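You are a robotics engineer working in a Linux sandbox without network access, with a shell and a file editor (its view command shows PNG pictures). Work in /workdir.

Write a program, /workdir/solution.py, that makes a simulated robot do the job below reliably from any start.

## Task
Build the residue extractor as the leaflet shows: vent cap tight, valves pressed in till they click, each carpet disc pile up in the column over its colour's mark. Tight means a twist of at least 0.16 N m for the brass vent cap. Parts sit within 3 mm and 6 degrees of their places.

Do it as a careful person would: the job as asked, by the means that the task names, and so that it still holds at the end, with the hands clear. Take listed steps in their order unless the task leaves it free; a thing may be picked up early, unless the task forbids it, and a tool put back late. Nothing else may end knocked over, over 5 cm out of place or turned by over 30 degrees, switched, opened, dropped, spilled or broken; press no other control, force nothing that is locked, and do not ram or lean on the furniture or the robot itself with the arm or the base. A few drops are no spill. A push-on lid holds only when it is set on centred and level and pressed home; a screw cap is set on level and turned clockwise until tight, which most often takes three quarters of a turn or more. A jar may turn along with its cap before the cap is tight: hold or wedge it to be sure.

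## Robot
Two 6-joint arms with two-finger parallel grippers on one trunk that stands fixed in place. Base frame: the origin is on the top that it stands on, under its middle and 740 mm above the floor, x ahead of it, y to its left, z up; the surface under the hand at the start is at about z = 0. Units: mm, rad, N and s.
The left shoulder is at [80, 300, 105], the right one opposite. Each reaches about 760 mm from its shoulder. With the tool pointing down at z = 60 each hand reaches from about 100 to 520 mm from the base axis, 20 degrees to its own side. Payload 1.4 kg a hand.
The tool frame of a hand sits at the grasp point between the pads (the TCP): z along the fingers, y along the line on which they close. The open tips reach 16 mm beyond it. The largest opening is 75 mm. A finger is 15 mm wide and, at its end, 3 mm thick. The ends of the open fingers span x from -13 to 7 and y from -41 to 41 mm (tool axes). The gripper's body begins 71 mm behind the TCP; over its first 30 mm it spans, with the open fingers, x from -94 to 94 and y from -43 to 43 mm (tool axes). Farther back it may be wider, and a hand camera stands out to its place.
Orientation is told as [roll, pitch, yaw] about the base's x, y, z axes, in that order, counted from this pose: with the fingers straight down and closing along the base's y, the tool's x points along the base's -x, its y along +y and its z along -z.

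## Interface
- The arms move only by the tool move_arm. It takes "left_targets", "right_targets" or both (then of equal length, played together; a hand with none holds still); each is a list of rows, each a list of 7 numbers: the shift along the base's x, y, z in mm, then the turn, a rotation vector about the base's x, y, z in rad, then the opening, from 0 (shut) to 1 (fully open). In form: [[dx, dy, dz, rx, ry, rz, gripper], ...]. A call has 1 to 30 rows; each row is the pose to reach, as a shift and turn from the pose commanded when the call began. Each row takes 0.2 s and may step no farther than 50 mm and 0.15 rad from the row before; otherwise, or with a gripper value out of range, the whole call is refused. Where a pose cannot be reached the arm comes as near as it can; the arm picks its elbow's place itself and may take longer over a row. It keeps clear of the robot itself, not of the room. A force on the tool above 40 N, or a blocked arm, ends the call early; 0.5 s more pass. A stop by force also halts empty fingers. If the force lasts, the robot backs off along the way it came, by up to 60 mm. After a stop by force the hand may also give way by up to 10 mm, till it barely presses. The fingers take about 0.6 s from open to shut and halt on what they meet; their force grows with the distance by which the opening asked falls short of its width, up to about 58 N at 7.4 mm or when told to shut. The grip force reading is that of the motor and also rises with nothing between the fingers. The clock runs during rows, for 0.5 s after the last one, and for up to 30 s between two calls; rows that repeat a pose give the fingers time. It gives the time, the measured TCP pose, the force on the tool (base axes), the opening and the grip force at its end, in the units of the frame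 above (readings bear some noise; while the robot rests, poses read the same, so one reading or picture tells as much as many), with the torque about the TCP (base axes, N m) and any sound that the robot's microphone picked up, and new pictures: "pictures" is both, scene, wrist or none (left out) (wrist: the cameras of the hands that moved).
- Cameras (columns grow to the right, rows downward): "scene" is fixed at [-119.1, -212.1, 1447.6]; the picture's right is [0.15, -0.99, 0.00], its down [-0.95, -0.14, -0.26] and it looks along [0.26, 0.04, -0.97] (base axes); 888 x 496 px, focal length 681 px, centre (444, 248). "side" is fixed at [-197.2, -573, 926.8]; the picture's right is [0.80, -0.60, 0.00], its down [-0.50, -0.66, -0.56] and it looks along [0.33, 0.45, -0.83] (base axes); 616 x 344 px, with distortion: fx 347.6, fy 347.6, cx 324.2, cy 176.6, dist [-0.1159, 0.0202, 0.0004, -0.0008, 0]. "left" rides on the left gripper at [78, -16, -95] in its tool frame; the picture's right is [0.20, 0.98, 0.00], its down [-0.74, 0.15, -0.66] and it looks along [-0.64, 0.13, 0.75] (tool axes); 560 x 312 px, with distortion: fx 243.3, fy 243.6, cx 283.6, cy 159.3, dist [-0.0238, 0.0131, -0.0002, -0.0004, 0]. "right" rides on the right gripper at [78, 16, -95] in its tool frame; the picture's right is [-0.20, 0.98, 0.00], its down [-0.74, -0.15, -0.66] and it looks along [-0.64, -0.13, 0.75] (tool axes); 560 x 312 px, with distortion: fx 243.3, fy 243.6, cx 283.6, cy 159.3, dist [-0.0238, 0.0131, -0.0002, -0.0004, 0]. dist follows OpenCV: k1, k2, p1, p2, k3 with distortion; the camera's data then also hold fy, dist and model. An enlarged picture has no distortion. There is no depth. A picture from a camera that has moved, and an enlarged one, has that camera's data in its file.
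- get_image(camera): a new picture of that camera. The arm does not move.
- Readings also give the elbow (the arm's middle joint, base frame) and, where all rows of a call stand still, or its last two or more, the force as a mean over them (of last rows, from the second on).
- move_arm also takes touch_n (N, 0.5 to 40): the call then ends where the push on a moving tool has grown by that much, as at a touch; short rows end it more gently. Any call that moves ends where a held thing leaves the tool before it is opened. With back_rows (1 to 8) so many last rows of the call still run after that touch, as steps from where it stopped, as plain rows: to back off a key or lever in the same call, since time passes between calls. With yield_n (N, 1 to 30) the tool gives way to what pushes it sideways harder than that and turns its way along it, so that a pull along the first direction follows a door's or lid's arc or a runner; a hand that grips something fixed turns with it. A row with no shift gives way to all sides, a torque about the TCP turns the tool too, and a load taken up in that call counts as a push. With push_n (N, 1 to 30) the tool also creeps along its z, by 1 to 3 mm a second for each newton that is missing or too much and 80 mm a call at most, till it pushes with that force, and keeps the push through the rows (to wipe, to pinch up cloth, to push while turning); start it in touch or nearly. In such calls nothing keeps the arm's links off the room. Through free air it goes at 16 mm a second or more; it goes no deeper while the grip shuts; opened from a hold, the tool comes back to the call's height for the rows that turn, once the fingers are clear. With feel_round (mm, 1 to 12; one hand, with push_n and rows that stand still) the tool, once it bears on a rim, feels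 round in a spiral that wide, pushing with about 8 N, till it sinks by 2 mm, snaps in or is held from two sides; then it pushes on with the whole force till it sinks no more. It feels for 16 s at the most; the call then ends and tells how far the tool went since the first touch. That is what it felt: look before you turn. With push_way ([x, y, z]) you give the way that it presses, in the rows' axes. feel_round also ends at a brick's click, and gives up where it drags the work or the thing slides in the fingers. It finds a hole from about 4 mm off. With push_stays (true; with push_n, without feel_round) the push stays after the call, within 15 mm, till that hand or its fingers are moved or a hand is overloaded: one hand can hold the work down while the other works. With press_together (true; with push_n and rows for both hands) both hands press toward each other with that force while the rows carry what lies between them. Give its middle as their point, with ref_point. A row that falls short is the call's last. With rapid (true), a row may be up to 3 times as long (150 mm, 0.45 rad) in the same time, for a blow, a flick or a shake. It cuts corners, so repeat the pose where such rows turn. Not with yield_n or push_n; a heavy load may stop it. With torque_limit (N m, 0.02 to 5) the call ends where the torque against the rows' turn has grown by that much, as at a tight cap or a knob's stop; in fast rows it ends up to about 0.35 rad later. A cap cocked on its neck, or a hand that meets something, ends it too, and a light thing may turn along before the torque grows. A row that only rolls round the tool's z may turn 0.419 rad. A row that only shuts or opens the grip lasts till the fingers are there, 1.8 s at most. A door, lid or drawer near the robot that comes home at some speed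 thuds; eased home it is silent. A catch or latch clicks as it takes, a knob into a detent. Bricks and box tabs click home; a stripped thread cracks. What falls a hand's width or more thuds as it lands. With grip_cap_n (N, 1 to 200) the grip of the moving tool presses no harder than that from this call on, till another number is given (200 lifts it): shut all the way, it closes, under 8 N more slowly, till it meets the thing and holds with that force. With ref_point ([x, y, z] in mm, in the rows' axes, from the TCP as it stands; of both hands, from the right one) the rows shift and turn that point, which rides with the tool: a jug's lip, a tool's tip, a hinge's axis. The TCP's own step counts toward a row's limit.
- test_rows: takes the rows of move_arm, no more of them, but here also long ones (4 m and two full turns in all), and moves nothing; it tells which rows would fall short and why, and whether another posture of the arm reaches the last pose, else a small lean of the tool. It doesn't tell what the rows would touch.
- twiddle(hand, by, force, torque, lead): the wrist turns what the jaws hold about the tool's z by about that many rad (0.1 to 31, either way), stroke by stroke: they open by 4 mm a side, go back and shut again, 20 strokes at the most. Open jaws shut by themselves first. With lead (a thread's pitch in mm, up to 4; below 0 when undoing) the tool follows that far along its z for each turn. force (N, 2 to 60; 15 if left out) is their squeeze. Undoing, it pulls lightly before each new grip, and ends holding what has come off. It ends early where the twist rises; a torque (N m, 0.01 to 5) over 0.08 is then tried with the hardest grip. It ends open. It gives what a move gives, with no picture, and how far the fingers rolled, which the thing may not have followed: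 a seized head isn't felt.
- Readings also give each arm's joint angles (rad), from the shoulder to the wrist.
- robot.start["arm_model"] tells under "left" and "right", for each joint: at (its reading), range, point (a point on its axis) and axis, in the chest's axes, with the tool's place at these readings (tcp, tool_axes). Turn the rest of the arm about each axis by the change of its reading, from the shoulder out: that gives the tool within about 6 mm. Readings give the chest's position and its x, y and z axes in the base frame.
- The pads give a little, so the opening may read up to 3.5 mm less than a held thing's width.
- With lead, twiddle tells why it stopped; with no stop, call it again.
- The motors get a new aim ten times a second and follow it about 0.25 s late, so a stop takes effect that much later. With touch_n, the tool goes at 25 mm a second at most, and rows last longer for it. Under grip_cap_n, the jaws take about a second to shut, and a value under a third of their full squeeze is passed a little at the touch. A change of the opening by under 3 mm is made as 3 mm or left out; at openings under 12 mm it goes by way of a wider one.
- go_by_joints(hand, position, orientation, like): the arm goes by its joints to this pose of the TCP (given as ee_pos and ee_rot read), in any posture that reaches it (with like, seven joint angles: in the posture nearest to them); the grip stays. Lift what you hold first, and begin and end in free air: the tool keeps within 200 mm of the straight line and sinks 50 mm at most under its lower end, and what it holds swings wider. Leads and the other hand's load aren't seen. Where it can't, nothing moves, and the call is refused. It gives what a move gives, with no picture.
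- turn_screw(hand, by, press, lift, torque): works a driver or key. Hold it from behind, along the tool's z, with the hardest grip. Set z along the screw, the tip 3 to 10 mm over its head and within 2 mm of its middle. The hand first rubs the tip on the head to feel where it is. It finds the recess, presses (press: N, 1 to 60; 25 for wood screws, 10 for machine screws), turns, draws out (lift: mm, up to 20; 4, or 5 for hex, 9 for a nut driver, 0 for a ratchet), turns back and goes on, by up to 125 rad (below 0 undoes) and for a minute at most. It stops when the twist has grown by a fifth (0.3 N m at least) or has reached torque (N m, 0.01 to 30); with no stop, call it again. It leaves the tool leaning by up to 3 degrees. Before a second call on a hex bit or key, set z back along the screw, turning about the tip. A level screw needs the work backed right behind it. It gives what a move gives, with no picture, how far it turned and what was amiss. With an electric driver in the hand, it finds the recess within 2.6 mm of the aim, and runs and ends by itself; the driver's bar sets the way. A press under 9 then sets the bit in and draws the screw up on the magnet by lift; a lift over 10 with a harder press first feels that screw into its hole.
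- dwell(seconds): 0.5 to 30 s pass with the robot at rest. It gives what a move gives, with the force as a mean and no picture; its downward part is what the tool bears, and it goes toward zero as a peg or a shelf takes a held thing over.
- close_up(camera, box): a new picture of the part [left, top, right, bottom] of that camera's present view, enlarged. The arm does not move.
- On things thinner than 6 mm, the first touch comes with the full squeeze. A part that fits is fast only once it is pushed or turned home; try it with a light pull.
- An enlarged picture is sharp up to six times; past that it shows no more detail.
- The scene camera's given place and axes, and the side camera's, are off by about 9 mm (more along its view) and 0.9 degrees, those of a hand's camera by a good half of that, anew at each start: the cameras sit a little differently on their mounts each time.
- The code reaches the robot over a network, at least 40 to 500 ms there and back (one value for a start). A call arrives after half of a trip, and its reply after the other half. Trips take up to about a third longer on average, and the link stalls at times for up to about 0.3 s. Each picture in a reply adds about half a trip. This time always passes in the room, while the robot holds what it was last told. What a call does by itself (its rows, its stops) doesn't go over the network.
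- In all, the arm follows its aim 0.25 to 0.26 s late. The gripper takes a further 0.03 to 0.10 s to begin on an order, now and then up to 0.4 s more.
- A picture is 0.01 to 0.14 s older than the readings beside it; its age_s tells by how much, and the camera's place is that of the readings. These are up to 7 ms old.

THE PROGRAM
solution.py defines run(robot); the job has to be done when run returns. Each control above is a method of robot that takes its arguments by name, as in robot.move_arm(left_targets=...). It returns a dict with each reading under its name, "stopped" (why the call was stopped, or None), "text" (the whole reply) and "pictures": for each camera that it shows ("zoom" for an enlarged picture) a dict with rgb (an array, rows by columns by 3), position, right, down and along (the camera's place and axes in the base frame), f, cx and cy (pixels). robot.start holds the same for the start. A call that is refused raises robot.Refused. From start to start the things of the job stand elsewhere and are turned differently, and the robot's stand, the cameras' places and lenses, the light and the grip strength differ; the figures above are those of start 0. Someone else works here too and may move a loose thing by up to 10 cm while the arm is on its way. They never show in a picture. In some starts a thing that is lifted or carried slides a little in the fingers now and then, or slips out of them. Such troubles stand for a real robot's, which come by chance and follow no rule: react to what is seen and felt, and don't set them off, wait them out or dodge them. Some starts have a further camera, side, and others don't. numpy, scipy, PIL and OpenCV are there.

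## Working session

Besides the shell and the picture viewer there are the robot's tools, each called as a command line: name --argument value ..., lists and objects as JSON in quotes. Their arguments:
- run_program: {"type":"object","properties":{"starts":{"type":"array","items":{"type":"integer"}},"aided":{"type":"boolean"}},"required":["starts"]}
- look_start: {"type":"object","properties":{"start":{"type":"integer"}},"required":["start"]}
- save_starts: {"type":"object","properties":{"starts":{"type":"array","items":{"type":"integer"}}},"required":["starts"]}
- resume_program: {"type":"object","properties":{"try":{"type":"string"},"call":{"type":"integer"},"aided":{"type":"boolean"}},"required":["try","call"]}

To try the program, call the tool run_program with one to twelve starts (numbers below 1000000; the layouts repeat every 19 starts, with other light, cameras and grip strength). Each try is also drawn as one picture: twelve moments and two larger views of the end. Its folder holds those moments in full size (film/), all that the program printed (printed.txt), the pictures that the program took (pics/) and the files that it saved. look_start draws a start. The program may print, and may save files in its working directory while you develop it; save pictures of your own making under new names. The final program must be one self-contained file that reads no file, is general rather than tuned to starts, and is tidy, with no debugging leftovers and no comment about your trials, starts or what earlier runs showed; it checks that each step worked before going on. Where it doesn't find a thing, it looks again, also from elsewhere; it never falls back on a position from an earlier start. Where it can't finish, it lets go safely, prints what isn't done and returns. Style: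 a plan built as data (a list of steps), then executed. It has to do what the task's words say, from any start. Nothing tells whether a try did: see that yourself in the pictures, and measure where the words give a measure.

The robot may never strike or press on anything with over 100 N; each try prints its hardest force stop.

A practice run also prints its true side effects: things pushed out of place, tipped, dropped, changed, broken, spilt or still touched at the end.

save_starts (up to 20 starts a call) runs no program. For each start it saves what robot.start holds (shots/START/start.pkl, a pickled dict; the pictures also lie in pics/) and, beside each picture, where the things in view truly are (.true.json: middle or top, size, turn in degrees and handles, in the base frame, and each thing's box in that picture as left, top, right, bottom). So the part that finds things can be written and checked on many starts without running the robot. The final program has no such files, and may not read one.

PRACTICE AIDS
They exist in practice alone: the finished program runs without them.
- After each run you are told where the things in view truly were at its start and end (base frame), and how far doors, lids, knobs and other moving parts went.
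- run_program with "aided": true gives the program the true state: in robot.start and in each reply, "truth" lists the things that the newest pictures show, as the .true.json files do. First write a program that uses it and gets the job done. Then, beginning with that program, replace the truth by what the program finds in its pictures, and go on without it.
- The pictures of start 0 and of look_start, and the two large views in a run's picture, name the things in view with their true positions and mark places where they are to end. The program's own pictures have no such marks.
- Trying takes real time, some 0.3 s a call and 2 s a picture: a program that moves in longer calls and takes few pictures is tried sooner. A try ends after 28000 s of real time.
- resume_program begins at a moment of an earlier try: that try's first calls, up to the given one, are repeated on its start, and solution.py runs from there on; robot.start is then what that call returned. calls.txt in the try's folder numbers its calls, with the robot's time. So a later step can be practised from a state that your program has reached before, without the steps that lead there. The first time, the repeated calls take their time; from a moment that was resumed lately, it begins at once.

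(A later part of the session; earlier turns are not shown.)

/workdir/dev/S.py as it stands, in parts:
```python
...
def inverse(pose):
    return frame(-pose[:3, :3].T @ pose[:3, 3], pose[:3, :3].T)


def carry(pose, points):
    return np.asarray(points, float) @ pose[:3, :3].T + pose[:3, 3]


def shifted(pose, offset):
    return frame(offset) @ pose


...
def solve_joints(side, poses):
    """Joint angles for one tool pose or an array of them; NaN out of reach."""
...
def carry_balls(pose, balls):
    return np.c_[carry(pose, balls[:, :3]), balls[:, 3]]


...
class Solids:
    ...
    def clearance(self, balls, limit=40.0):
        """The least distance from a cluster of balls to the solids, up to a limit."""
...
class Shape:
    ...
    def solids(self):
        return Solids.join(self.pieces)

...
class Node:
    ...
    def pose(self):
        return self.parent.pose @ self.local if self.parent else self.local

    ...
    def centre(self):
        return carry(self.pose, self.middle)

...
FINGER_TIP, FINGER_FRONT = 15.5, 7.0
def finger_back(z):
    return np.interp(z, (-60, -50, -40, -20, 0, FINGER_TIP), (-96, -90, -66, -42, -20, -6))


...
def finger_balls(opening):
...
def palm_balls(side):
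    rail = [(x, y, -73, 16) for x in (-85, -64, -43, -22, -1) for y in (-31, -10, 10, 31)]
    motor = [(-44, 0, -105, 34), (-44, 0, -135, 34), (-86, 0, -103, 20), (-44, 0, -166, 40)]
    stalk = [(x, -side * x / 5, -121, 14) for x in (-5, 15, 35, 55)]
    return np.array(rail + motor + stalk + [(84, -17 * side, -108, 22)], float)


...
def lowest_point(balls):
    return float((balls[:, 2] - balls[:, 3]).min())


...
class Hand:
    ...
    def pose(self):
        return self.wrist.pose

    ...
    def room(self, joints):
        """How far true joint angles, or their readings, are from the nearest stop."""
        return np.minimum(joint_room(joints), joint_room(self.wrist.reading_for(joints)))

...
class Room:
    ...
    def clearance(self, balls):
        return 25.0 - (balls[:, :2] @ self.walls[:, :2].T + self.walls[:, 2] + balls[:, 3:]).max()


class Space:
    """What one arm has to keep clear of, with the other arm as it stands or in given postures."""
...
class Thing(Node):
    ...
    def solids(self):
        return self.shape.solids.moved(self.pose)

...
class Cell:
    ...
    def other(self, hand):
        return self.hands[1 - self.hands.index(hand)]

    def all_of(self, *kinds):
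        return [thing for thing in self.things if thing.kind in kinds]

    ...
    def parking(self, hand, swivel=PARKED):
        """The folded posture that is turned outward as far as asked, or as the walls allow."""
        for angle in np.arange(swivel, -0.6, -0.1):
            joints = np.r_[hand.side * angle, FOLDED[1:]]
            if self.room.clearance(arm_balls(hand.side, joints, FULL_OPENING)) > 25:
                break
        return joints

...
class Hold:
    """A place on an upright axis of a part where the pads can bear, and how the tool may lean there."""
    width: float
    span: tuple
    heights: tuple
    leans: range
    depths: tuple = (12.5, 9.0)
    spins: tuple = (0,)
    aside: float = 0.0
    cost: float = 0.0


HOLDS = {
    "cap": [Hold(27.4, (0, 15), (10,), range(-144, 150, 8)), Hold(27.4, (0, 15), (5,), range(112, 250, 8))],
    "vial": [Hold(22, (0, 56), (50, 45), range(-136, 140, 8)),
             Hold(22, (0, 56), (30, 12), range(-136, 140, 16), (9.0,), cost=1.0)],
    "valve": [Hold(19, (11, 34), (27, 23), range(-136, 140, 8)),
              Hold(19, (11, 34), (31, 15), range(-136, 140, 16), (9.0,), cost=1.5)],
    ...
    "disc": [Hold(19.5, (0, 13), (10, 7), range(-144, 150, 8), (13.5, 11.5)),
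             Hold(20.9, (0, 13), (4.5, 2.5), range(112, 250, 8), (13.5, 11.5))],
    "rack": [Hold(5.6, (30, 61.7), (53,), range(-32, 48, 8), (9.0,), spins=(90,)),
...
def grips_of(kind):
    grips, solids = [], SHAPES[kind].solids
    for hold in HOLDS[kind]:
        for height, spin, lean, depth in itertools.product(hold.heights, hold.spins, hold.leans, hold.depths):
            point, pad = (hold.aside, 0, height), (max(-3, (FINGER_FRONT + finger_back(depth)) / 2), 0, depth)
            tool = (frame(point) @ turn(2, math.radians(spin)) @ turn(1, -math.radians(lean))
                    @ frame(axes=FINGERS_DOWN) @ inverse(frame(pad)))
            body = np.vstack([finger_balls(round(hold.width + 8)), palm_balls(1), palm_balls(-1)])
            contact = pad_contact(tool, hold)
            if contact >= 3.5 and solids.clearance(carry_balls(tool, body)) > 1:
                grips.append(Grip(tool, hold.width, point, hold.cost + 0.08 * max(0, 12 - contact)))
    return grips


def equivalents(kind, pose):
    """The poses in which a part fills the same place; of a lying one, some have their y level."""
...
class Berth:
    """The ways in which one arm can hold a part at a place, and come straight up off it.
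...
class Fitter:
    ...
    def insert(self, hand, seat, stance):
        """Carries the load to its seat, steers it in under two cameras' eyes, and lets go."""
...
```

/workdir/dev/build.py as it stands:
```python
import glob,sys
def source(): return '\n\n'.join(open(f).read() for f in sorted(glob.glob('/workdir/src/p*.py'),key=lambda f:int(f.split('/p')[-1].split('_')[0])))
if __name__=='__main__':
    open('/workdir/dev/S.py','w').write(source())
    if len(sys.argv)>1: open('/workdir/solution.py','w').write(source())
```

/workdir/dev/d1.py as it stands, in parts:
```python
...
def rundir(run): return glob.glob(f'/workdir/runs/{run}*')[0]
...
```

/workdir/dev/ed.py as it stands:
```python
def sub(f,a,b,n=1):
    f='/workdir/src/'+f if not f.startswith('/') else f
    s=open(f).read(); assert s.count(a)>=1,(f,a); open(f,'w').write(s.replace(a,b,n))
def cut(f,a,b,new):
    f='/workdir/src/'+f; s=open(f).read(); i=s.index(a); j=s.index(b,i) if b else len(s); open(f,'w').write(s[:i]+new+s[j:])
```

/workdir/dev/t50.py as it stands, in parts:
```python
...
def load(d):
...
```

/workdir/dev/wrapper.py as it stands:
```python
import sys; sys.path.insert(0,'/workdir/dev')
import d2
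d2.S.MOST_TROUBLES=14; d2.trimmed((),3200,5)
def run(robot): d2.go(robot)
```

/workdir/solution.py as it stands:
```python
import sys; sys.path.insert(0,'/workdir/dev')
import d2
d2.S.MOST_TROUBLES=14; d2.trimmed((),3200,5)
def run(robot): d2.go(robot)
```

```bash
cd /workdir/src; cat p12_work.py p5_body.py; cat ../dev/t104.py ../dev/t105.py ../dev/t50.py
```

```text
# ------------------------------------------------------------ handling the parts

SQUEEZES = {"rack": 45, "lid": 50, "valve": 55, "disc": 10}
SLIDE = [2.0, 0.1, 2.0, 0.005, 0.06, 0.005]


class Porter:
    """Picks parts up and sets them down, and gets the hands out of trouble."""

    def __init__(self, scout):
        self.scout, self.cell, self.source = scout, scout.cell, None

    def look(self, names, things, points, margin=12.0):
        """Fits things in enlarged pictures of some points, and returns those that were seen."""
        views = [self.cell.zoom(name, points, margin) for name in names]
        return {thing for view in views for thing in things if self.cell.observe(view, thing)}

    def reach(self, hand, thing, grip, stance):
        """Brings the open fingers down around a part, and returns its pose as the grip takes it."""
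        cell = self.cell
        cell.park(cell.other(hand))
        cell.travel(hand, solve_joints(hand.side, stance.above), stance.opening)
        if thing.parent:
            cell.take_bearings(cell.picture(hand.name))
            self.look([hand.name], [thing.parent, thing], thing.points, 25)
        else:
            self.scout.recheck(hand, thing)
        part = turned_like(thing.kind, thing.pose, stance.part)
        change = twist_between(stance.part, part, thing.centre)
        stance = replace(stance, tool=part @ grip.pose)
        if thing not in cell.things or norm(change[:3]) > 20 or norm(change[3:]) > 0.3:
            raise Trouble(f"the {thing.kind} is no longer where it was")
        over_table = lowest_point(carry_balls(stance.tool, finger_balls(round(stance.opening))))
        if crowding(Space(cell, hand, [thing]), stance, 0.0) == math.inf or over_table < -0.5:
            raise Trouble(f"there is no room for the fingers at the {thing.kind}")
        hand.glide(hand.line(stance.above, shifted(stance.tool, UP * np.clip(7 - over_table, 0, 4))))
        return self.centre_on(hand, thing, grip, part)

    def centre_on(self, hand, thing, grip, part):
        """Steers the fingers, which are around a part already, to their exact place on it."""
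        def miss():
            place = hand.pose[:3, 3]
            return place, twist_between(hand.pose, turned_like(thing.kind, thing.pose, part) @ grip.pose, place)

        for _ in range(3):
            points = thing.points if thing.small else carry(hand.pose, [(0, 45, 25), (0, -45, 25), (0, 0, -10)])
            if thing not in self.look([hand.name], [thing], points):
                self.look([hand.name], [thing], points, 40)
            shift = miss()[1][:3]
            if norm(shift) > 20 or abs(shift @ hand.pose[:3, 1]) > (hand.opening - grip.width) / 2 + 3:
                raise Trouble(f"the fingers have missed the {thing.kind}")
            if hand.steer(miss, np.diag([1.2, 1.2, 1.0, 25, 25, 25])) and norm(shift) < 7:
                break
        return turned_like(thing.kind, thing.pose, part)

    def pinch(self, hand, thing, grip, squeeze):
        hand.set_fingers(0, squeeze)
        if not -5 < hand.opening - grip.width < 3:
            raise Trouble(f"the fingers did not close on the {thing.kind} as they should")

    def pick(self, trip):
        hand, thing, grip = trip.hand, trip.thing, trip.grip
        part = self.reach(hand, thing, grip, trip.take)
        self.pinch(hand, thing, grip, SQUEEZES.get(thing.kind, 20))
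        local, self.source = inverse(hand.pose) @ part, None if thing.parent else part
        hold, across = carry(local, grip.point), local[:3, :3] @ grip.pose[:3, 1]
        centring = np.r_[0, -hold[1], 0, rotation_vector(swing(across, [0, 1, 0]))]
        thing.put(hand.pose @ nudged(local, centring, hold), IN_FINGERS, hand.wrist)
        hand.load, hand.load_width = thing, grip.width
        hand.glide(hand.line(shifted(hand.pose, UP * trip.take.rise)), hold=1)

    def bring(self, hand, stance):
        """Carries the load to above a stance, and allows for its having slid on the way."""
        self.cell.travel(hand, solve_joints(hand.side, stance.above))
        if hand.opening < hand.load_width - 6:
            raise Trouble(f"the {hand.load.kind} has slipped out of the fingers")
        self.cell.filter.loosen(hand.load.slot, SLIDE)

    def move_load(self, hand, goal, **options):
        """Moves the load in a straight line to a pose."""
        tool = turned_like(hand.load.kind, goal, hand.load.pose) @ inverse(hand.load.local)
        hand.glide(hand.line(tool, step=6.0), **options)

    def let_go(self, hand, stance):
        hand.set_fingers(stance.opening)
        hand.load, hand.load_width = None, 0.0

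    def withdraw(self, hand, rise):
        hand.glide(hand.line(shifted(hand.pose, UP * rise)), hold=2)

    def set_down(self, hand, stance):
        cell, thing = self.cell, hand.load
        self.bring(hand, stance)
        cell.take_bearings(cell.picture(hand.name))
        self.look([hand.name], [thing], thing.points)
        self.move_load(hand, shifted(stance.part, -UP), free=False)
        self.let_go(hand, stance)
        thing.put(*settled(thing))
        self.withdraw(hand, stance.rise)
        self.scout.confirm(hand.name, thing, SURE_MERIT)

    def set_aside(self, hand):
        """Puts the load back or on a free place, held as it is; failing that, lets go just over one."""
        cell, thing = self.cell, hand.load
        cell.park(cell.other(hand))
        grip, space = Grip(inverse(thing.local), hand.load_width), Space(cell, hand)
        places = [(poses, prices) for _, poses, prices in shelves(cell, thing.kind)]
        if self.source is not None:
            places.append((equivalents(thing.kind, self.source), 0.3))
        depth = max(FINGER_TIP, (hand.load_balls[:, 2] + hand.load_balls[:, 3]).max())
        hanging = [turn(2, yaw) @ frame(UP * depth, FINGERS_DOWN) @ thing.local for yaw in np.arange(0, 6.2, 0.524)]
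        anyhow = [(shifted(np.array(hanging), spot), 0.0) for spot in free_spots(cell, thing.kind)]
        for options, height in ((places, 0), (places, 8), (places, 20), (anyhow, 3), (anyhow, 30)):
            berths = [Berth(space, [grip], shifted(poses, UP * height), prices, gaps=(6.0, 3.0))
                      for poses, prices in options]
            stances = [berth.stance(0) for berth in sorted(berths, key=lambda berth: berth.costs[0])[:20]]
            for stance in sorted((each for each in stances if each.cost < math.inf), key=lambda each: each.cost)[:6]:
                stance = stance.raised(space, hand.load_balls)
                if space.route(hand.joints, solve_joints(hand.side, stance.above), grip.width, hand.load_balls):
                    with hand.trying(stance.tool):
                        return self.set_down(hand, stance)
        raise Trouble(f"there is no place to put the {thing.kind} down")

    def back_off(self, hand):
        """Raises a hand till it and its load are clear of everything."""
        rise = Space(self.cell, hand).headroom(hand.pose, hand.opening, hand.load_balls)
        if rise:
            hand.glide(hand.line(shifted(hand.pose, UP * rise)), free=False)

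    def write_off(self, hand):
        """Notes that the load is gone, most likely to somewhere under the hand."""
        thing, hand.load, hand.load_width = hand.load, None, 0.0
        thing.put(*settled(thing))
        self.scout.forget(thing)
        self.scout.doubt(thing.centre, 80)

    def recover(self, failures=0):
        """Leaves both hands empty and parked. The more often that has failed, the less choosy it is."""
        for hand in self.cell.hands:
            hand.take_aim()
            hand.wrist.loosen()
            if hand.pose[2, 3] < PARTS_HEIGHT:
                self.scout.doubt(hand.pose[:3, 3], 40)
            if hand.load:
                hand.set_fingers(0 if failures < 4 else hand.load_width + 12)
            if hand.load and (hand.grip or hand.opening < max(hand.load_width - 6, 2)):
                self.write_off(hand)
            if not hand.load and hand.grip == 0:
                hand.set_fingers(hand.opening + 12)
            if failures == 2:
                hand.glide(spaced(hand.joints, hand.joints - np.eye(6)[1] * 0.15, 0.03), free=False)
            self.back_off(hand)
        for hand in self.cell.hands:
            if hand.load:
                self.set_aside(hand)
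        for hand in self.cell.hands * 2:
            with suppress(Trouble):
                self.cell.park(hand)


def settled(thing):
    """The pose in which a part would come to rest on the table under it, and its sigmas."""
    pose, place = thing.pose, thing.centre * [1, 1, 0]
    tilt = min(RESTING_TILTS.get(thing.kind, (0,)),
               key=lambda tilt: abs(tilt - math.degrees(angle_between(pose[:3, 2], UP))))
    x, y, _ = pose[:3, 2 if tilt % 180 else 0]
    return shifted(resting(thing.kind, tilt, math.atan2(y, x)), place), ON_TABLE
# ------------------------------------------------------- the robot's own body

FULL_OPENING = 75.0
FINGER_TIP, FINGER_FRONT = 15.5, 7.0


def finger_back(z):
    return np.interp(z, (-60, -50, -40, -20, 0, FINGER_TIP), (-96, -90, -66, -42, -20, -6))


def finger_thickness(z):
    return np.interp(z, (-60, -42, -12, FINGER_TIP), (27, 20, 7.7, 2.8))


@lru_cache(maxsize=64)
def finger_shape(opening):
    """The fingers as the hand's own camera sees them, in the tool frame."""
    tip, outer, knee = (5.8, 0.1, 14.3), (6.5, 2.8, 14.9), (6.6, 7.7, -13.4)
    heel, waist = (-6.4, 0.1, 14), [(6.6, 1.4, -13.4), (-29.2, 0.7, -13.4), (-29.2, 5, -13.4)]
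    root = list(itertools.product((7, -70), (3, 28), (-62,)))
    shape = Shape().box((-98, 12), (-43, 43), (-86, -61))
    for sign in (-1, 1):
        def placed(*corners):
            return (np.array(corners) + [0, opening / 2, 0]) * [1, sign, 1]
        shape.line(*placed((6.9, 19.7, -43), knee, outer, tip, heel, (-36.3, 0.8, -22)))
        shape.bulk(placed(tip, outer, knee, heel, (-6.4, 2.8, 14), *waist))
        shape.bulk(placed(knee, *waist, *root))
    return shape


@lru_cache(maxsize=64)
def finger_balls(opening):
    balls = []
    for z in (14, 11, 7.5, 3.5, -1, -6, -12, -19, -28, -38, -50):
        radius = finger_thickness(z) / 2
        back, front = finger_back(z) + radius, FINGER_FRONT - radius
        for x in (back, *spaced([back], [front], 2 * radius + 1)[:, 0]):
            balls += [(x, sign * (opening / 2 + radius), z, radius) for sign in (-1, 1)]
    return np.array(balls)


@lru_cache(maxsize=2)
def palm_balls(side):
    rail = [(x, y, -73, 16) for x in (-85, -64, -43, -22, -1) for y in (-31, -10, 10, 31)]
    motor = [(-44, 0, -105, 34), (-44, 0, -135, 34), (-86, 0, -103, 20), (-44, 0, -166, 40)]
    stalk = [(x, -side * x / 5, -121, 14) for x in (-5, 15, 35, 55)]
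    return np.array(rail + motor + stalk + [(84, -17 * side, -108, 22)], float)


UPPER_ARM = np.array([(0, 0, 0, 48), (-4, 0, 50, 46)] + [(-4, 0, z, 38) for z in np.linspace(100, 264, 4)])
FOREARM = np.array([(-60, 0, z, 38) for z in np.linspace(30, 245, 6)])
WRIST_MOTOR = np.array([(x, y, z, 19.0) for x in (-54, -77)
                        for y, z in ((0, 87), (15, 77), (-15, 77), (12, 58), (-12, 58), (0, 44))])


def link_balls(frames):
    """Balls along the upper arm (first six), the forearm and the motor beside the wrist."""
    return np.vstack([carry_balls(pose, balls) for pose, balls in zip(frames[1:], (UPPER_ARM, FOREARM, WRIST_MOTOR))])


def arm_balls(side, joints, opening):
    frames = joint_frames(side, joints)
    hand = np.vstack([palm_balls(side), finger_balls(round(opening))[::3] + [0, 0, 0, 4]])
    return np.vstack([link_balls(frames), carry_balls(frames[-1], hand)])


def lowest_point(balls):
    return float((balls[:, 2] - balls[:, 3]).min())


def ball_gap(one, other):
    apart = norm(one[:, None, :3] - other[:, :3], axis=2)
    return float((apart - one[:, 3:] - other[:, 3]).min())


def ball_solids(balls):
    """Solids that enclose the balls."""
    planes = np.repeat(Shape().box((-1, 1), (-1, 1), (-1, 1)).solids.planes, len(balls), axis=0)
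    planes[..., 3] = -np.einsum("nfi,ni->nf", planes[..., :3], balls[:, :3]) - balls[:, 3:]
    return Solids(planes, balls * [1, 1, 1, 1.25], np.ones(len(balls), bool))


def stand_shape():
    """The trunk, which leans back, and the turrets of the arms."""
    shape = Shape().turned((48, 0), (48, 32), (36, 32), (30, 105))
    for heights in ((100, 250), (250, 400), (400, 550), (550, 750)):
        shape.bulk([(x + 33 - z / 3, y, z) for x in (-22, 22) for y in (-22, 22) for z in heights])
    for side in SIDES.values():
        x, y, _ = arm_root(side)
        shape.turned((38, 0), (38, 50), (50, 60), (50, 145), at=(x, y))
    return shape


STAND = stand_shape().solids
KEEP_OUT = np.array([(60, 300 * side + y, 36.5, 42) for side in SIDES.values() for y in range(-72, 73, 24)]
                    + [(32 * math.cos(angle), 32 * math.sin(angle), 30, 30) for angle in np.arange(0, 6.2, 0.7)]
                    + [(0.38 * (72 - z), 0, z, 35) for z in range(60, 480, 30)])
from t50 import *
from t102 import why
s=load(rundir(sys.argv[1])); c=s.cell
for h in c.hands: h.mishaps=[]
for k,x,y in eval(sys.argv[2]):
    t=min(c.all_of(k),key=lambda t:norm(t.centre[:2]-[x,y])); print(t.pose[:3,2].round(2)); why(c,t)
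from t50 import *
s=load(rundir(sys.argv[1])); c=s.cell
for h in c.hands: h.mishaps=[]
k,x,y=eval(sys.argv[2]); t=min(c.all_of(k),key=lambda t:norm(t.centre[:2]-[x,y])); grips=grips_of(t.kind); print(t.pose.round(1))
for h in c.hands[1:]:
    sp=Space(c,h,[t],postures=[c.parking(c.other(h))]); b=Berth(sp,grips,equivalents(t.kind,t.pose))
    J=solve_joints(h.side,b.tools); R=h.room(J)
    for g,p in np.argwhere(R>0.02):
        T=b.tools[g,p]; out=[]
        if not 0.6<grips[g].lean<0.99 or grips[g].point[2]<8: continue
        for nm,balls in (('fing',finger_balls(round(grips[g].width+8))),('palm',palm_balls(h.side))):
            o=min((o for o in c.things if o is not t),key=lambda o:o.solids.clearance(carry_balls(T,balls),60))
            out+=[nm,o.kind,round(o.solids.clearance(carry_balls(T,balls),60)),'low',round(lowest_point(carry_balls(T,balls)))]
        print(round(math.degrees(grips[g].lean)),grips[g].point[2],T[:3,2].round(1),J[g,p].round(2),b.rough[g,p].round(1),*out)
print(c.all_of('strip')[0].pose.round(2), carry(inverse(c.all_of('strip')[0].pose),t.centre))
from d1 import *
import d1,sys
from multiprocessing import Pool
NT=[0]
def permits(h,path,op):
    NT[0]+=1; return 0 if min(Space(h.cell,h,postures=[h.cell.parking(h.cell.other(h))]).gaps(q,op)[2] for q in path)>float(os.environ.get('GAP',5)) else math.inf
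S.Hand.objection=permits
def load(d):
    lay=int(d.split('start')[1])%19
    if os.path.exists(d+'/scout.pkl'):
        s=pickle.load(open(d+'/scout.pkl','rb')); c=s.cell; s.unsettled=False
        T=truth_of(lay); c.things=[t for t in c.things if t.kind not in('rack','lid','vial','column','disc')]
        for tt in T:
            k,p=truthpose(tt)
            if k=='valve': continue
            if k in RESTING_TILTS and tt['tilt']>60: p=shifted(resting(k,min(RESTING_TILTS[k],key=lambda x:abs(x-tt['tilt'])),np.radians(tt['yaw'])),np.array(tt['centre'])*[1,1,0])
            t=Thing(c.filter,k,p,[1]*3+[.01]*3); c.things.append(t)
            if k=='disc': t.pile=np.array(TINTS[tt['name'].split()[0]])
        return s
    s=pickle.load(open(sorted(glob.glob(d+'/cp/*.pkl'))[0],'rb')).scout
    for t in s.cell.all_of('cap'): t.put(shifted(resting('cap',0),t.centre*[1,1,0]),t.sigmas)
    return s
def setq(h,q): h.wrist.joints=h.wrist.reading_for(q); h.wrist.correct(np.zeros(30))
def dry(s,name):
    for h in s.cell.hands: h.mishaps=[]
    s.cell.room.widen([t.centre for t in s.cell.things if t.small],35)
    c=s.cell; F=Fitter(s); out=[]; NT[0]=0; t0=time.process_time(); n=0
    def pick(tr):
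        setq(c.other(tr.hand),c.parking(c.other(tr.hand))); F.tr=tr
        out.append(f'{tr.thing.kind[:3]}{tr.hand.name[0].upper()}{"" if tr.final else "~"}{math.degrees(tr.grip.lean):.0f}:{tr.take.cost:.1f}+{tr.put.cost:.1f}')
    def end(h,st): setq(h,solve_joints(h.side,st.above))
    def set_down(h,st): F.tr.thing.put(st.part,[1]*6); F.tr.thing.put(*settled(F.tr.thing)); end(h,st)
    def insert(h,seat,st): t=F.tr.thing; t.put(F.entry(seat,np.mean(seat.depths)),[1]*6,F.supports(seat)[-1]); F.filled[seat]=t; end(h,st); seat.snaps and F.fastened.add(seat)
    def reach(h,t,g,st): out.append(f'[{h.name[0].upper()}{math.degrees(g.lean):.0f}:{st.cost:.1f}]'); end(h,st); raise StopIteration
    F.porter.pick=pick; F.porter.set_down=set_down; F.insert=insert; F.porter.reach=reach; s.complete=lambda:0
    bs=F.best_stroke
    def best(cap): r=bs(cap); out.append(f'stroke{len(r[2])}'); return r
    F.best_stroke=best; bad=0
    for st in make_plan(PILES):
        for i in range(7):
            if st.is_done(F): break
            try: st.skill(F,st.seat); n+=1
            except StopIteration:
                F.fastened.add(st.seat); t=F.filled[st.seat]; t.put(F.entry(st.seat,11),[1]*6,t.parent)
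            except Trouble as e:
                out.append(f'\n   !!{st.title}: {e} {[fmt(t) for t in F.candidates(st.seat)]}\n'); bad=1
                if st.skill is Fitter.install:
                    t=(F.candidates(st.seat) or [Thing(c.filter,st.seat.kind,np.eye(4),[1]*6)])[0]; t.put(F.entry(st.seat,np.mean(st.seat.depths)),[1]*6,F.supports(st.seat)[-1]); F.filled[st.seat]=t
                else: F.fastened.add(st.seat)
        else: out.append('\n !!LOOP\n')
    return f'{name} trips {n} tests {NT[0]} cpu {time.process_time()-t0:.0f} '+' '.join(out)
def job(d):
    try: return dry(load(d),d.split('/')[-1]+f' L{int(d.split("start")[1])%19}')
    except Exception: return d+traceback.format_exc()[-700:]
if __name__=='__main__':
    for r in Pool(2).imap(job,[d for a in sys.argv[1:] for d in sorted(glob.glob(f'/workdir/runs/{a}*'))]): print(r,flush=True)
```

```bash
cd /workdir/dev; ls -d ../runs/017_* | tr '\n' ' '; python - <<'E'
from ed import sub
sub('p11_carry.py','''    """A place on an upright axis of a part where the pads can bear, and how the tool may lean there."""''','''    """A place on an upright axis of a part where the pads can bear, and how the tool may lean there.

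    With a corner (mm), the pads bear that far off their middle, toward their lower edge.
    """''')
sub('p11_carry.py','''    aside: float = 0.0
    cost: float = 0.0


HOLDS''','''    aside: float = 0.0
    cost: float = 0.0
    corner: float = 0.0


HOLDS''')
sub('p11_carry.py','''             Hold(20.9, (0, 13), (4.5, 2.5), range(112, 250, 8), (13.5, 11.5))],''','''             Hold(19.5, (0, 13), (11.5,), range(-48, 50, 8), (14.5,), cost=3.0, corner=5.0),
             Hold(20.9, (0, 13), (4.5, 2.5), range(112, 250, 8), (13.5, 11.5))],''')
sub('p11_carry.py','''            point, pad = (hold.aside, 0, height), (max(-3, (FINGER_FRONT + finger_back(depth)) / 2), 0, depth)
''','''            point = (hold.aside, 0, height)
            pad = (max(-3, (FINGER_FRONT + finger_back(depth)) / 2) + hold.corner * np.sign(lean), 0, depth)
''')
sub('p11_carry.py','if contact >= 3.5 and solids','if contact >= (1 if hold.corner else 3.5) and solids')
E
python build.py; python - <<'E'
import sys; sys.path.insert(0,'/workdir/dev')
from S import *
for g in grips_of('disc'):
    if g.cost>3: print(round(math.degrees(g.lean)),round(g.tips,1),round(g.cost,2),end=' | ')
E
```

```text
../runs/017_start190 ../runs/017_start191 ../runs/017_start192 ../runs/017_start193 ../runs/017_start194 ../runs/017_start197 ../runs/017_start199 ../runs/017_start200 ../runs/017_start201 ../runs/017_start204 ../runs/017_start207 ../runs/017_start208 48 9.6 3.88 | 40 9.8 3.88 | 32 9.9 3.88 | 24 10.1 3.88 | 16 10.2 3.88 | 8 10.3 3.88 | 0 10.5 3.88 | 8 10.4 3.88 | 16 10.3 3.88 | 24 10.3 3.88 | 32 10.2 3.88 | 40 10.1 3.88 | 48 10.0 3.88 | 
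```

```bash
cd /workdir/dev; time python t50.py 017_start207 2>&1 | cut -c1-900
```

```text
017_start207 L17 trips 21 tests 20 cpu 34 capL~136:0.0+1.4 capR40:0.1+0.7 stroke18 [R24:0.0] racR24:0.0+0.0 viaR16:0.0+0.1 viaR24:0.0+0.2 viaR32:0.1+0.6 viaR~64:0.8+0.8 viaR24:0.0+0.3 lidR40:0.0+0.0 valL72:0.1+1.8 valR72:0.1+1.7 valR80:0.4+2.1 valR~96:0.7+0.1 valR56:0.1+1.0 colR32:0.0+0.0 colR32:0.0+0.3 colR48:0.0+0.3 colR64:0.0+2.6 disR40:0.1+2.3 disR24:0.0+1.9 disR24:0.1+2.0 
   !!put the green disc into its column: no way was found to bring a disc to its place ['disc@[731,-336,14]']

real	0m34.938s
user	0m34.663s
sys	0m0.173s
```

```bash
cd /workdir/dev; cat > t112.py <<'E'
from t50 import *
s=load(rundir(sys.argv[1])); c=s.cell
for h in c.hands: h.mishaps=[]
k,x,y=eval(sys.argv[2]); t=min(c.all_of(k),key=lambda t:norm(t.centre[:2]-[x,y])); grips=grips_of(t.kind); print(t.pose.round(1))
h=c.hands[1]
sp=Space(c,h,[t],postures=[c.parking(c.other(h))]); b=Berth(sp,grips,equivalents(t.kind,t.pose))
J=solve_joints(h.side,b.tools); R=h.room(J); J2=solve_joints(h.side,shifted(b.tools,UP*30)); R2=h.room(J2)
for g,p in np.argwhere(R>0.0):
    T=b.tools[g,p]; out=[]
    if not 0.5<grips[g].lean<0.99 or grips[g].point[2]<8: continue
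    for nm,balls in (('fing',finger_balls(round(grips[g].width+8))),('palm',palm_balls(h.side))):
        o=min((o for o in c.things if o is not t),key=lambda o:o.solids.clearance(carry_balls(T,balls),60))
        out+=[nm,o.kind,round(o.solids.clearance(carry_balls(T,balls),60),1),'low',round(lowest_point(carry_balls(T,balls)))]
    print(round(math.degrees(grips[g].lean)),grips[g].point[2],T[:3,2].round(1),J[g,p].round(2),R[g,p].round(2),R2[g,p].round(2),b.rough[g,p].round(1),*out)
print(c.all_of('strip')[0].pose.round(2), carry(inverse(c.all_of('strip')[0].pose),t.centre))
E
python t112.py 017_start207 "('disc',731,-336)"
```

```text
[[  -1.    -0.1    0.   731. ]
 [   0.1   -1.     0.  -336. ]
 [   0.     0.     1.     8.5]
 [   0.     0.     0.     1. ]]
48 10 [ 0.7 -0.3 -0.7] [-0.    1.23  0.46  0.64  0.26  0.24] 0.43 -1.0 inf fing strip -4.1 low 12 palm vial -22.7 low 15
48 10 [ 0.7 -0.1 -0.7] [-0.05  1.15  0.64  0.52  0.03  0.03] 0.6 0.4 0.4 fing strip -4.1 low 12 palm base 4.4 low 15
48 10 [ 0.7  0.1 -0.7] [-0.1   1.19  0.55  0.58 -0.2  -0.18] 0.51 -1.0 inf fing strip -2.4 low 12 palm base 17.4 low 15
48 10 [ 0.7 -0.3 -0.7] [-0.    1.24  0.45  0.64  0.26  0.24] 0.42 -1.0 inf fing strip -4.6 low 10 palm vial -23.3 low 13
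48 10 [ 0.7 -0.1 -0.7] [-0.05  1.15  0.63  0.52  0.03  0.03] 0.6 0.39 0.4 fing strip -4.8 low 10 palm base 3.4 low 13
48 10 [ 0.7  0.1 -0.7] [-0.09  1.2   0.54  0.59 -0.2  -0.18] 0.5 -1.0 inf fing strip -3.9 low 10 palm base 16.4 low 13
56 10 [ 0.7 -0.5 -0.6] [0.06 1.16 0.68 0.44 0.54 0.42] 0.65 0.51 inf fing strip -1.5 low 12 palm lid -19.9 low -6
56 10 [ 0.8 -0.3 -0.6] [0.01 1.02 0.96 0.21 0.3  0.21] 0.93 0.85 inf fing strip -4.5 low 12 palm vial -25.2 low -6
56 10 [ 0.8 -0.1 -0.6] [-0.05  0.98  1.05  0.14  0.03  0.02] 1.01 0.94 inf fing strip -4.6 low 12 palm base -4.8 low -6
56 10 [ 0.8  0.1 -0.6] [-0.1   1.01  1.    0.18 -0.23 -0.16] 0.96 0.89 inf fing strip -2.9 low 12 palm base 12.1 low -6
56 10 [ 0.8  0.4 -0.6] [-0.16  1.11  0.79  0.36 -0.48 -0.36] 0.75 0.64 inf fing strip -1.0 low 12 palm strip 28.2 low -6
56 10 [ 0.7 -0.5 -0.6] [0.06 1.17 0.67 0.44 0.54 0.42] 0.64 0.5 inf fing strip -3.3 low 10 palm lid -21.4 low -7
56 10 [ 0.8 -0.3 -0.6] [0.01 1.03 0.95 0.21 0.3  0.21] 0.92 0.84 inf fing strip -5.0 low 10 palm vial -25.3 low -7
56 10 [ 0.8 -0.1 -0.6] [-0.05  0.99  1.04  0.13  0.03  0.02] 1.0 0.93 inf fing strip -4.8 low 10 palm base -3.6 low -7
56 10 [ 0.8  0.1 -0.6] [-0.1   1.01  0.99  0.18 -0.23 -0.16] 0.95 0.88 inf fing strip -3.2 low 10 palm base 12.7 low -7
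56 10 [ 0.8  0.4 -0.6] [-0.16  1.12  0.78  0.36 -0.48 -0.36] 0.74 0.64 inf fing strip -1.8 low 10 palm strip 27.9 low -7
48 11.5 [ 0.7 -0.1 -0.7] [-0.05  1.18  0.54  0.58  0.03  0.03] 0.51 -1.0 inf fing strip 2.1 low 18 palm base 10.1 low 21
48 11.5 [ 0.7  0.1 -0.7] [-0.09  1.25  0.41  0.66 -0.2  -0.18] 0.38 -1.0 inf fing strip 2.1 low 18 palm base 21.4 low 21
[[   0.72   -0.7     0.    665.54]
 [   0.7     0.72   -0.   -410.73]
 [  -0.      0.      1.     -0.08]
 [   0.      0.      0.      1.  ]] [99.02  8.03 14.59]
```

```bash
cd /workdir/dev; python - <<'E'
from ed import sub
sub('p11_carry.py','(11.5,), range(-48, 50, 8), (14.5,)','(11.5,), range(-52, 54, 8), (14.5,)')
E
python build.py; python t112.py 017_start207 "('disc',731,-336)" | grep 11.5; time python t50.py 017_start207 2>&1 | cut -c1-900
```

```text
52 11.5 [ 0.7 -0.3 -0.6] [0.   1.11 0.72 0.43 0.28 0.22] 0.69 0.54 0.2 fing strip 2.0 low 18 palm vial -25.2 low 11
52 11.5 [ 0.8 -0.1 -0.6] [-0.05  1.06  0.83  0.35  0.03  0.02] 0.79 0.68 0.1 fing strip 2.0 low 18 palm base 2.5 low 11
52 11.5 [ 0.8  0.1 -0.6] [-0.1   1.09  0.77  0.4  -0.21 -0.17] 0.73 0.61 0.1 fing strip 2.1 low 18 palm base 15.3 low 11
52 11.5 [ 0.7  0.3 -0.6] [-0.15  1.26  0.41  0.65 -0.45 -0.38] 0.37 -1.0 inf fing strip 3.8 low 18 palm strip 30.8 low 11
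017_start207 L17 trips 22 tests 20 cpu 33 capL~136:0.0+1.4 capR40:0.1+0.7 stroke18 [R24:0.0] racR24:0.0+0.0 viaR16:0.0+0.1 viaR24:0.0+0.2 viaR32:0.1+0.6 viaR~64:0.8+0.8 viaR24:0.0+0.3 lidR40:0.0+0.0 valL72:0.1+1.8 valR72:0.1+1.7 valR80:0.4+2.1 valR~96:0.7+0.1 valR56:0.1+1.0 colR32:0.0+0.0 colR32:0.0+0.3 colR48:0.0+0.3 colR64:0.0+2.6 disR40:0.1+2.3 disR24:0.0+1.9 disR24:0.1+2.0 disR52:1.9+0.3
real	0m34.200s
user	0m34.126s
sys	0m0.202s
```

```bash
cd /workdir; sed -i 's/trimmed((),3200,5)/trimmed((),3400,6)/' solution.py; cp solution.py dev/wrapper.py; cat solution.py; df -h /workdir | tail -1; du -sh runs
```

```text
import sys; sys.path.insert(0,'/workdir/dev')
import d2
d2.S.MOST_TROUBLES=14; d2.trimmed((),3400,6)
def run(robot): d2.go(robot)
/dev/vda        252G   15G   67G  19% /
13G	runs
```

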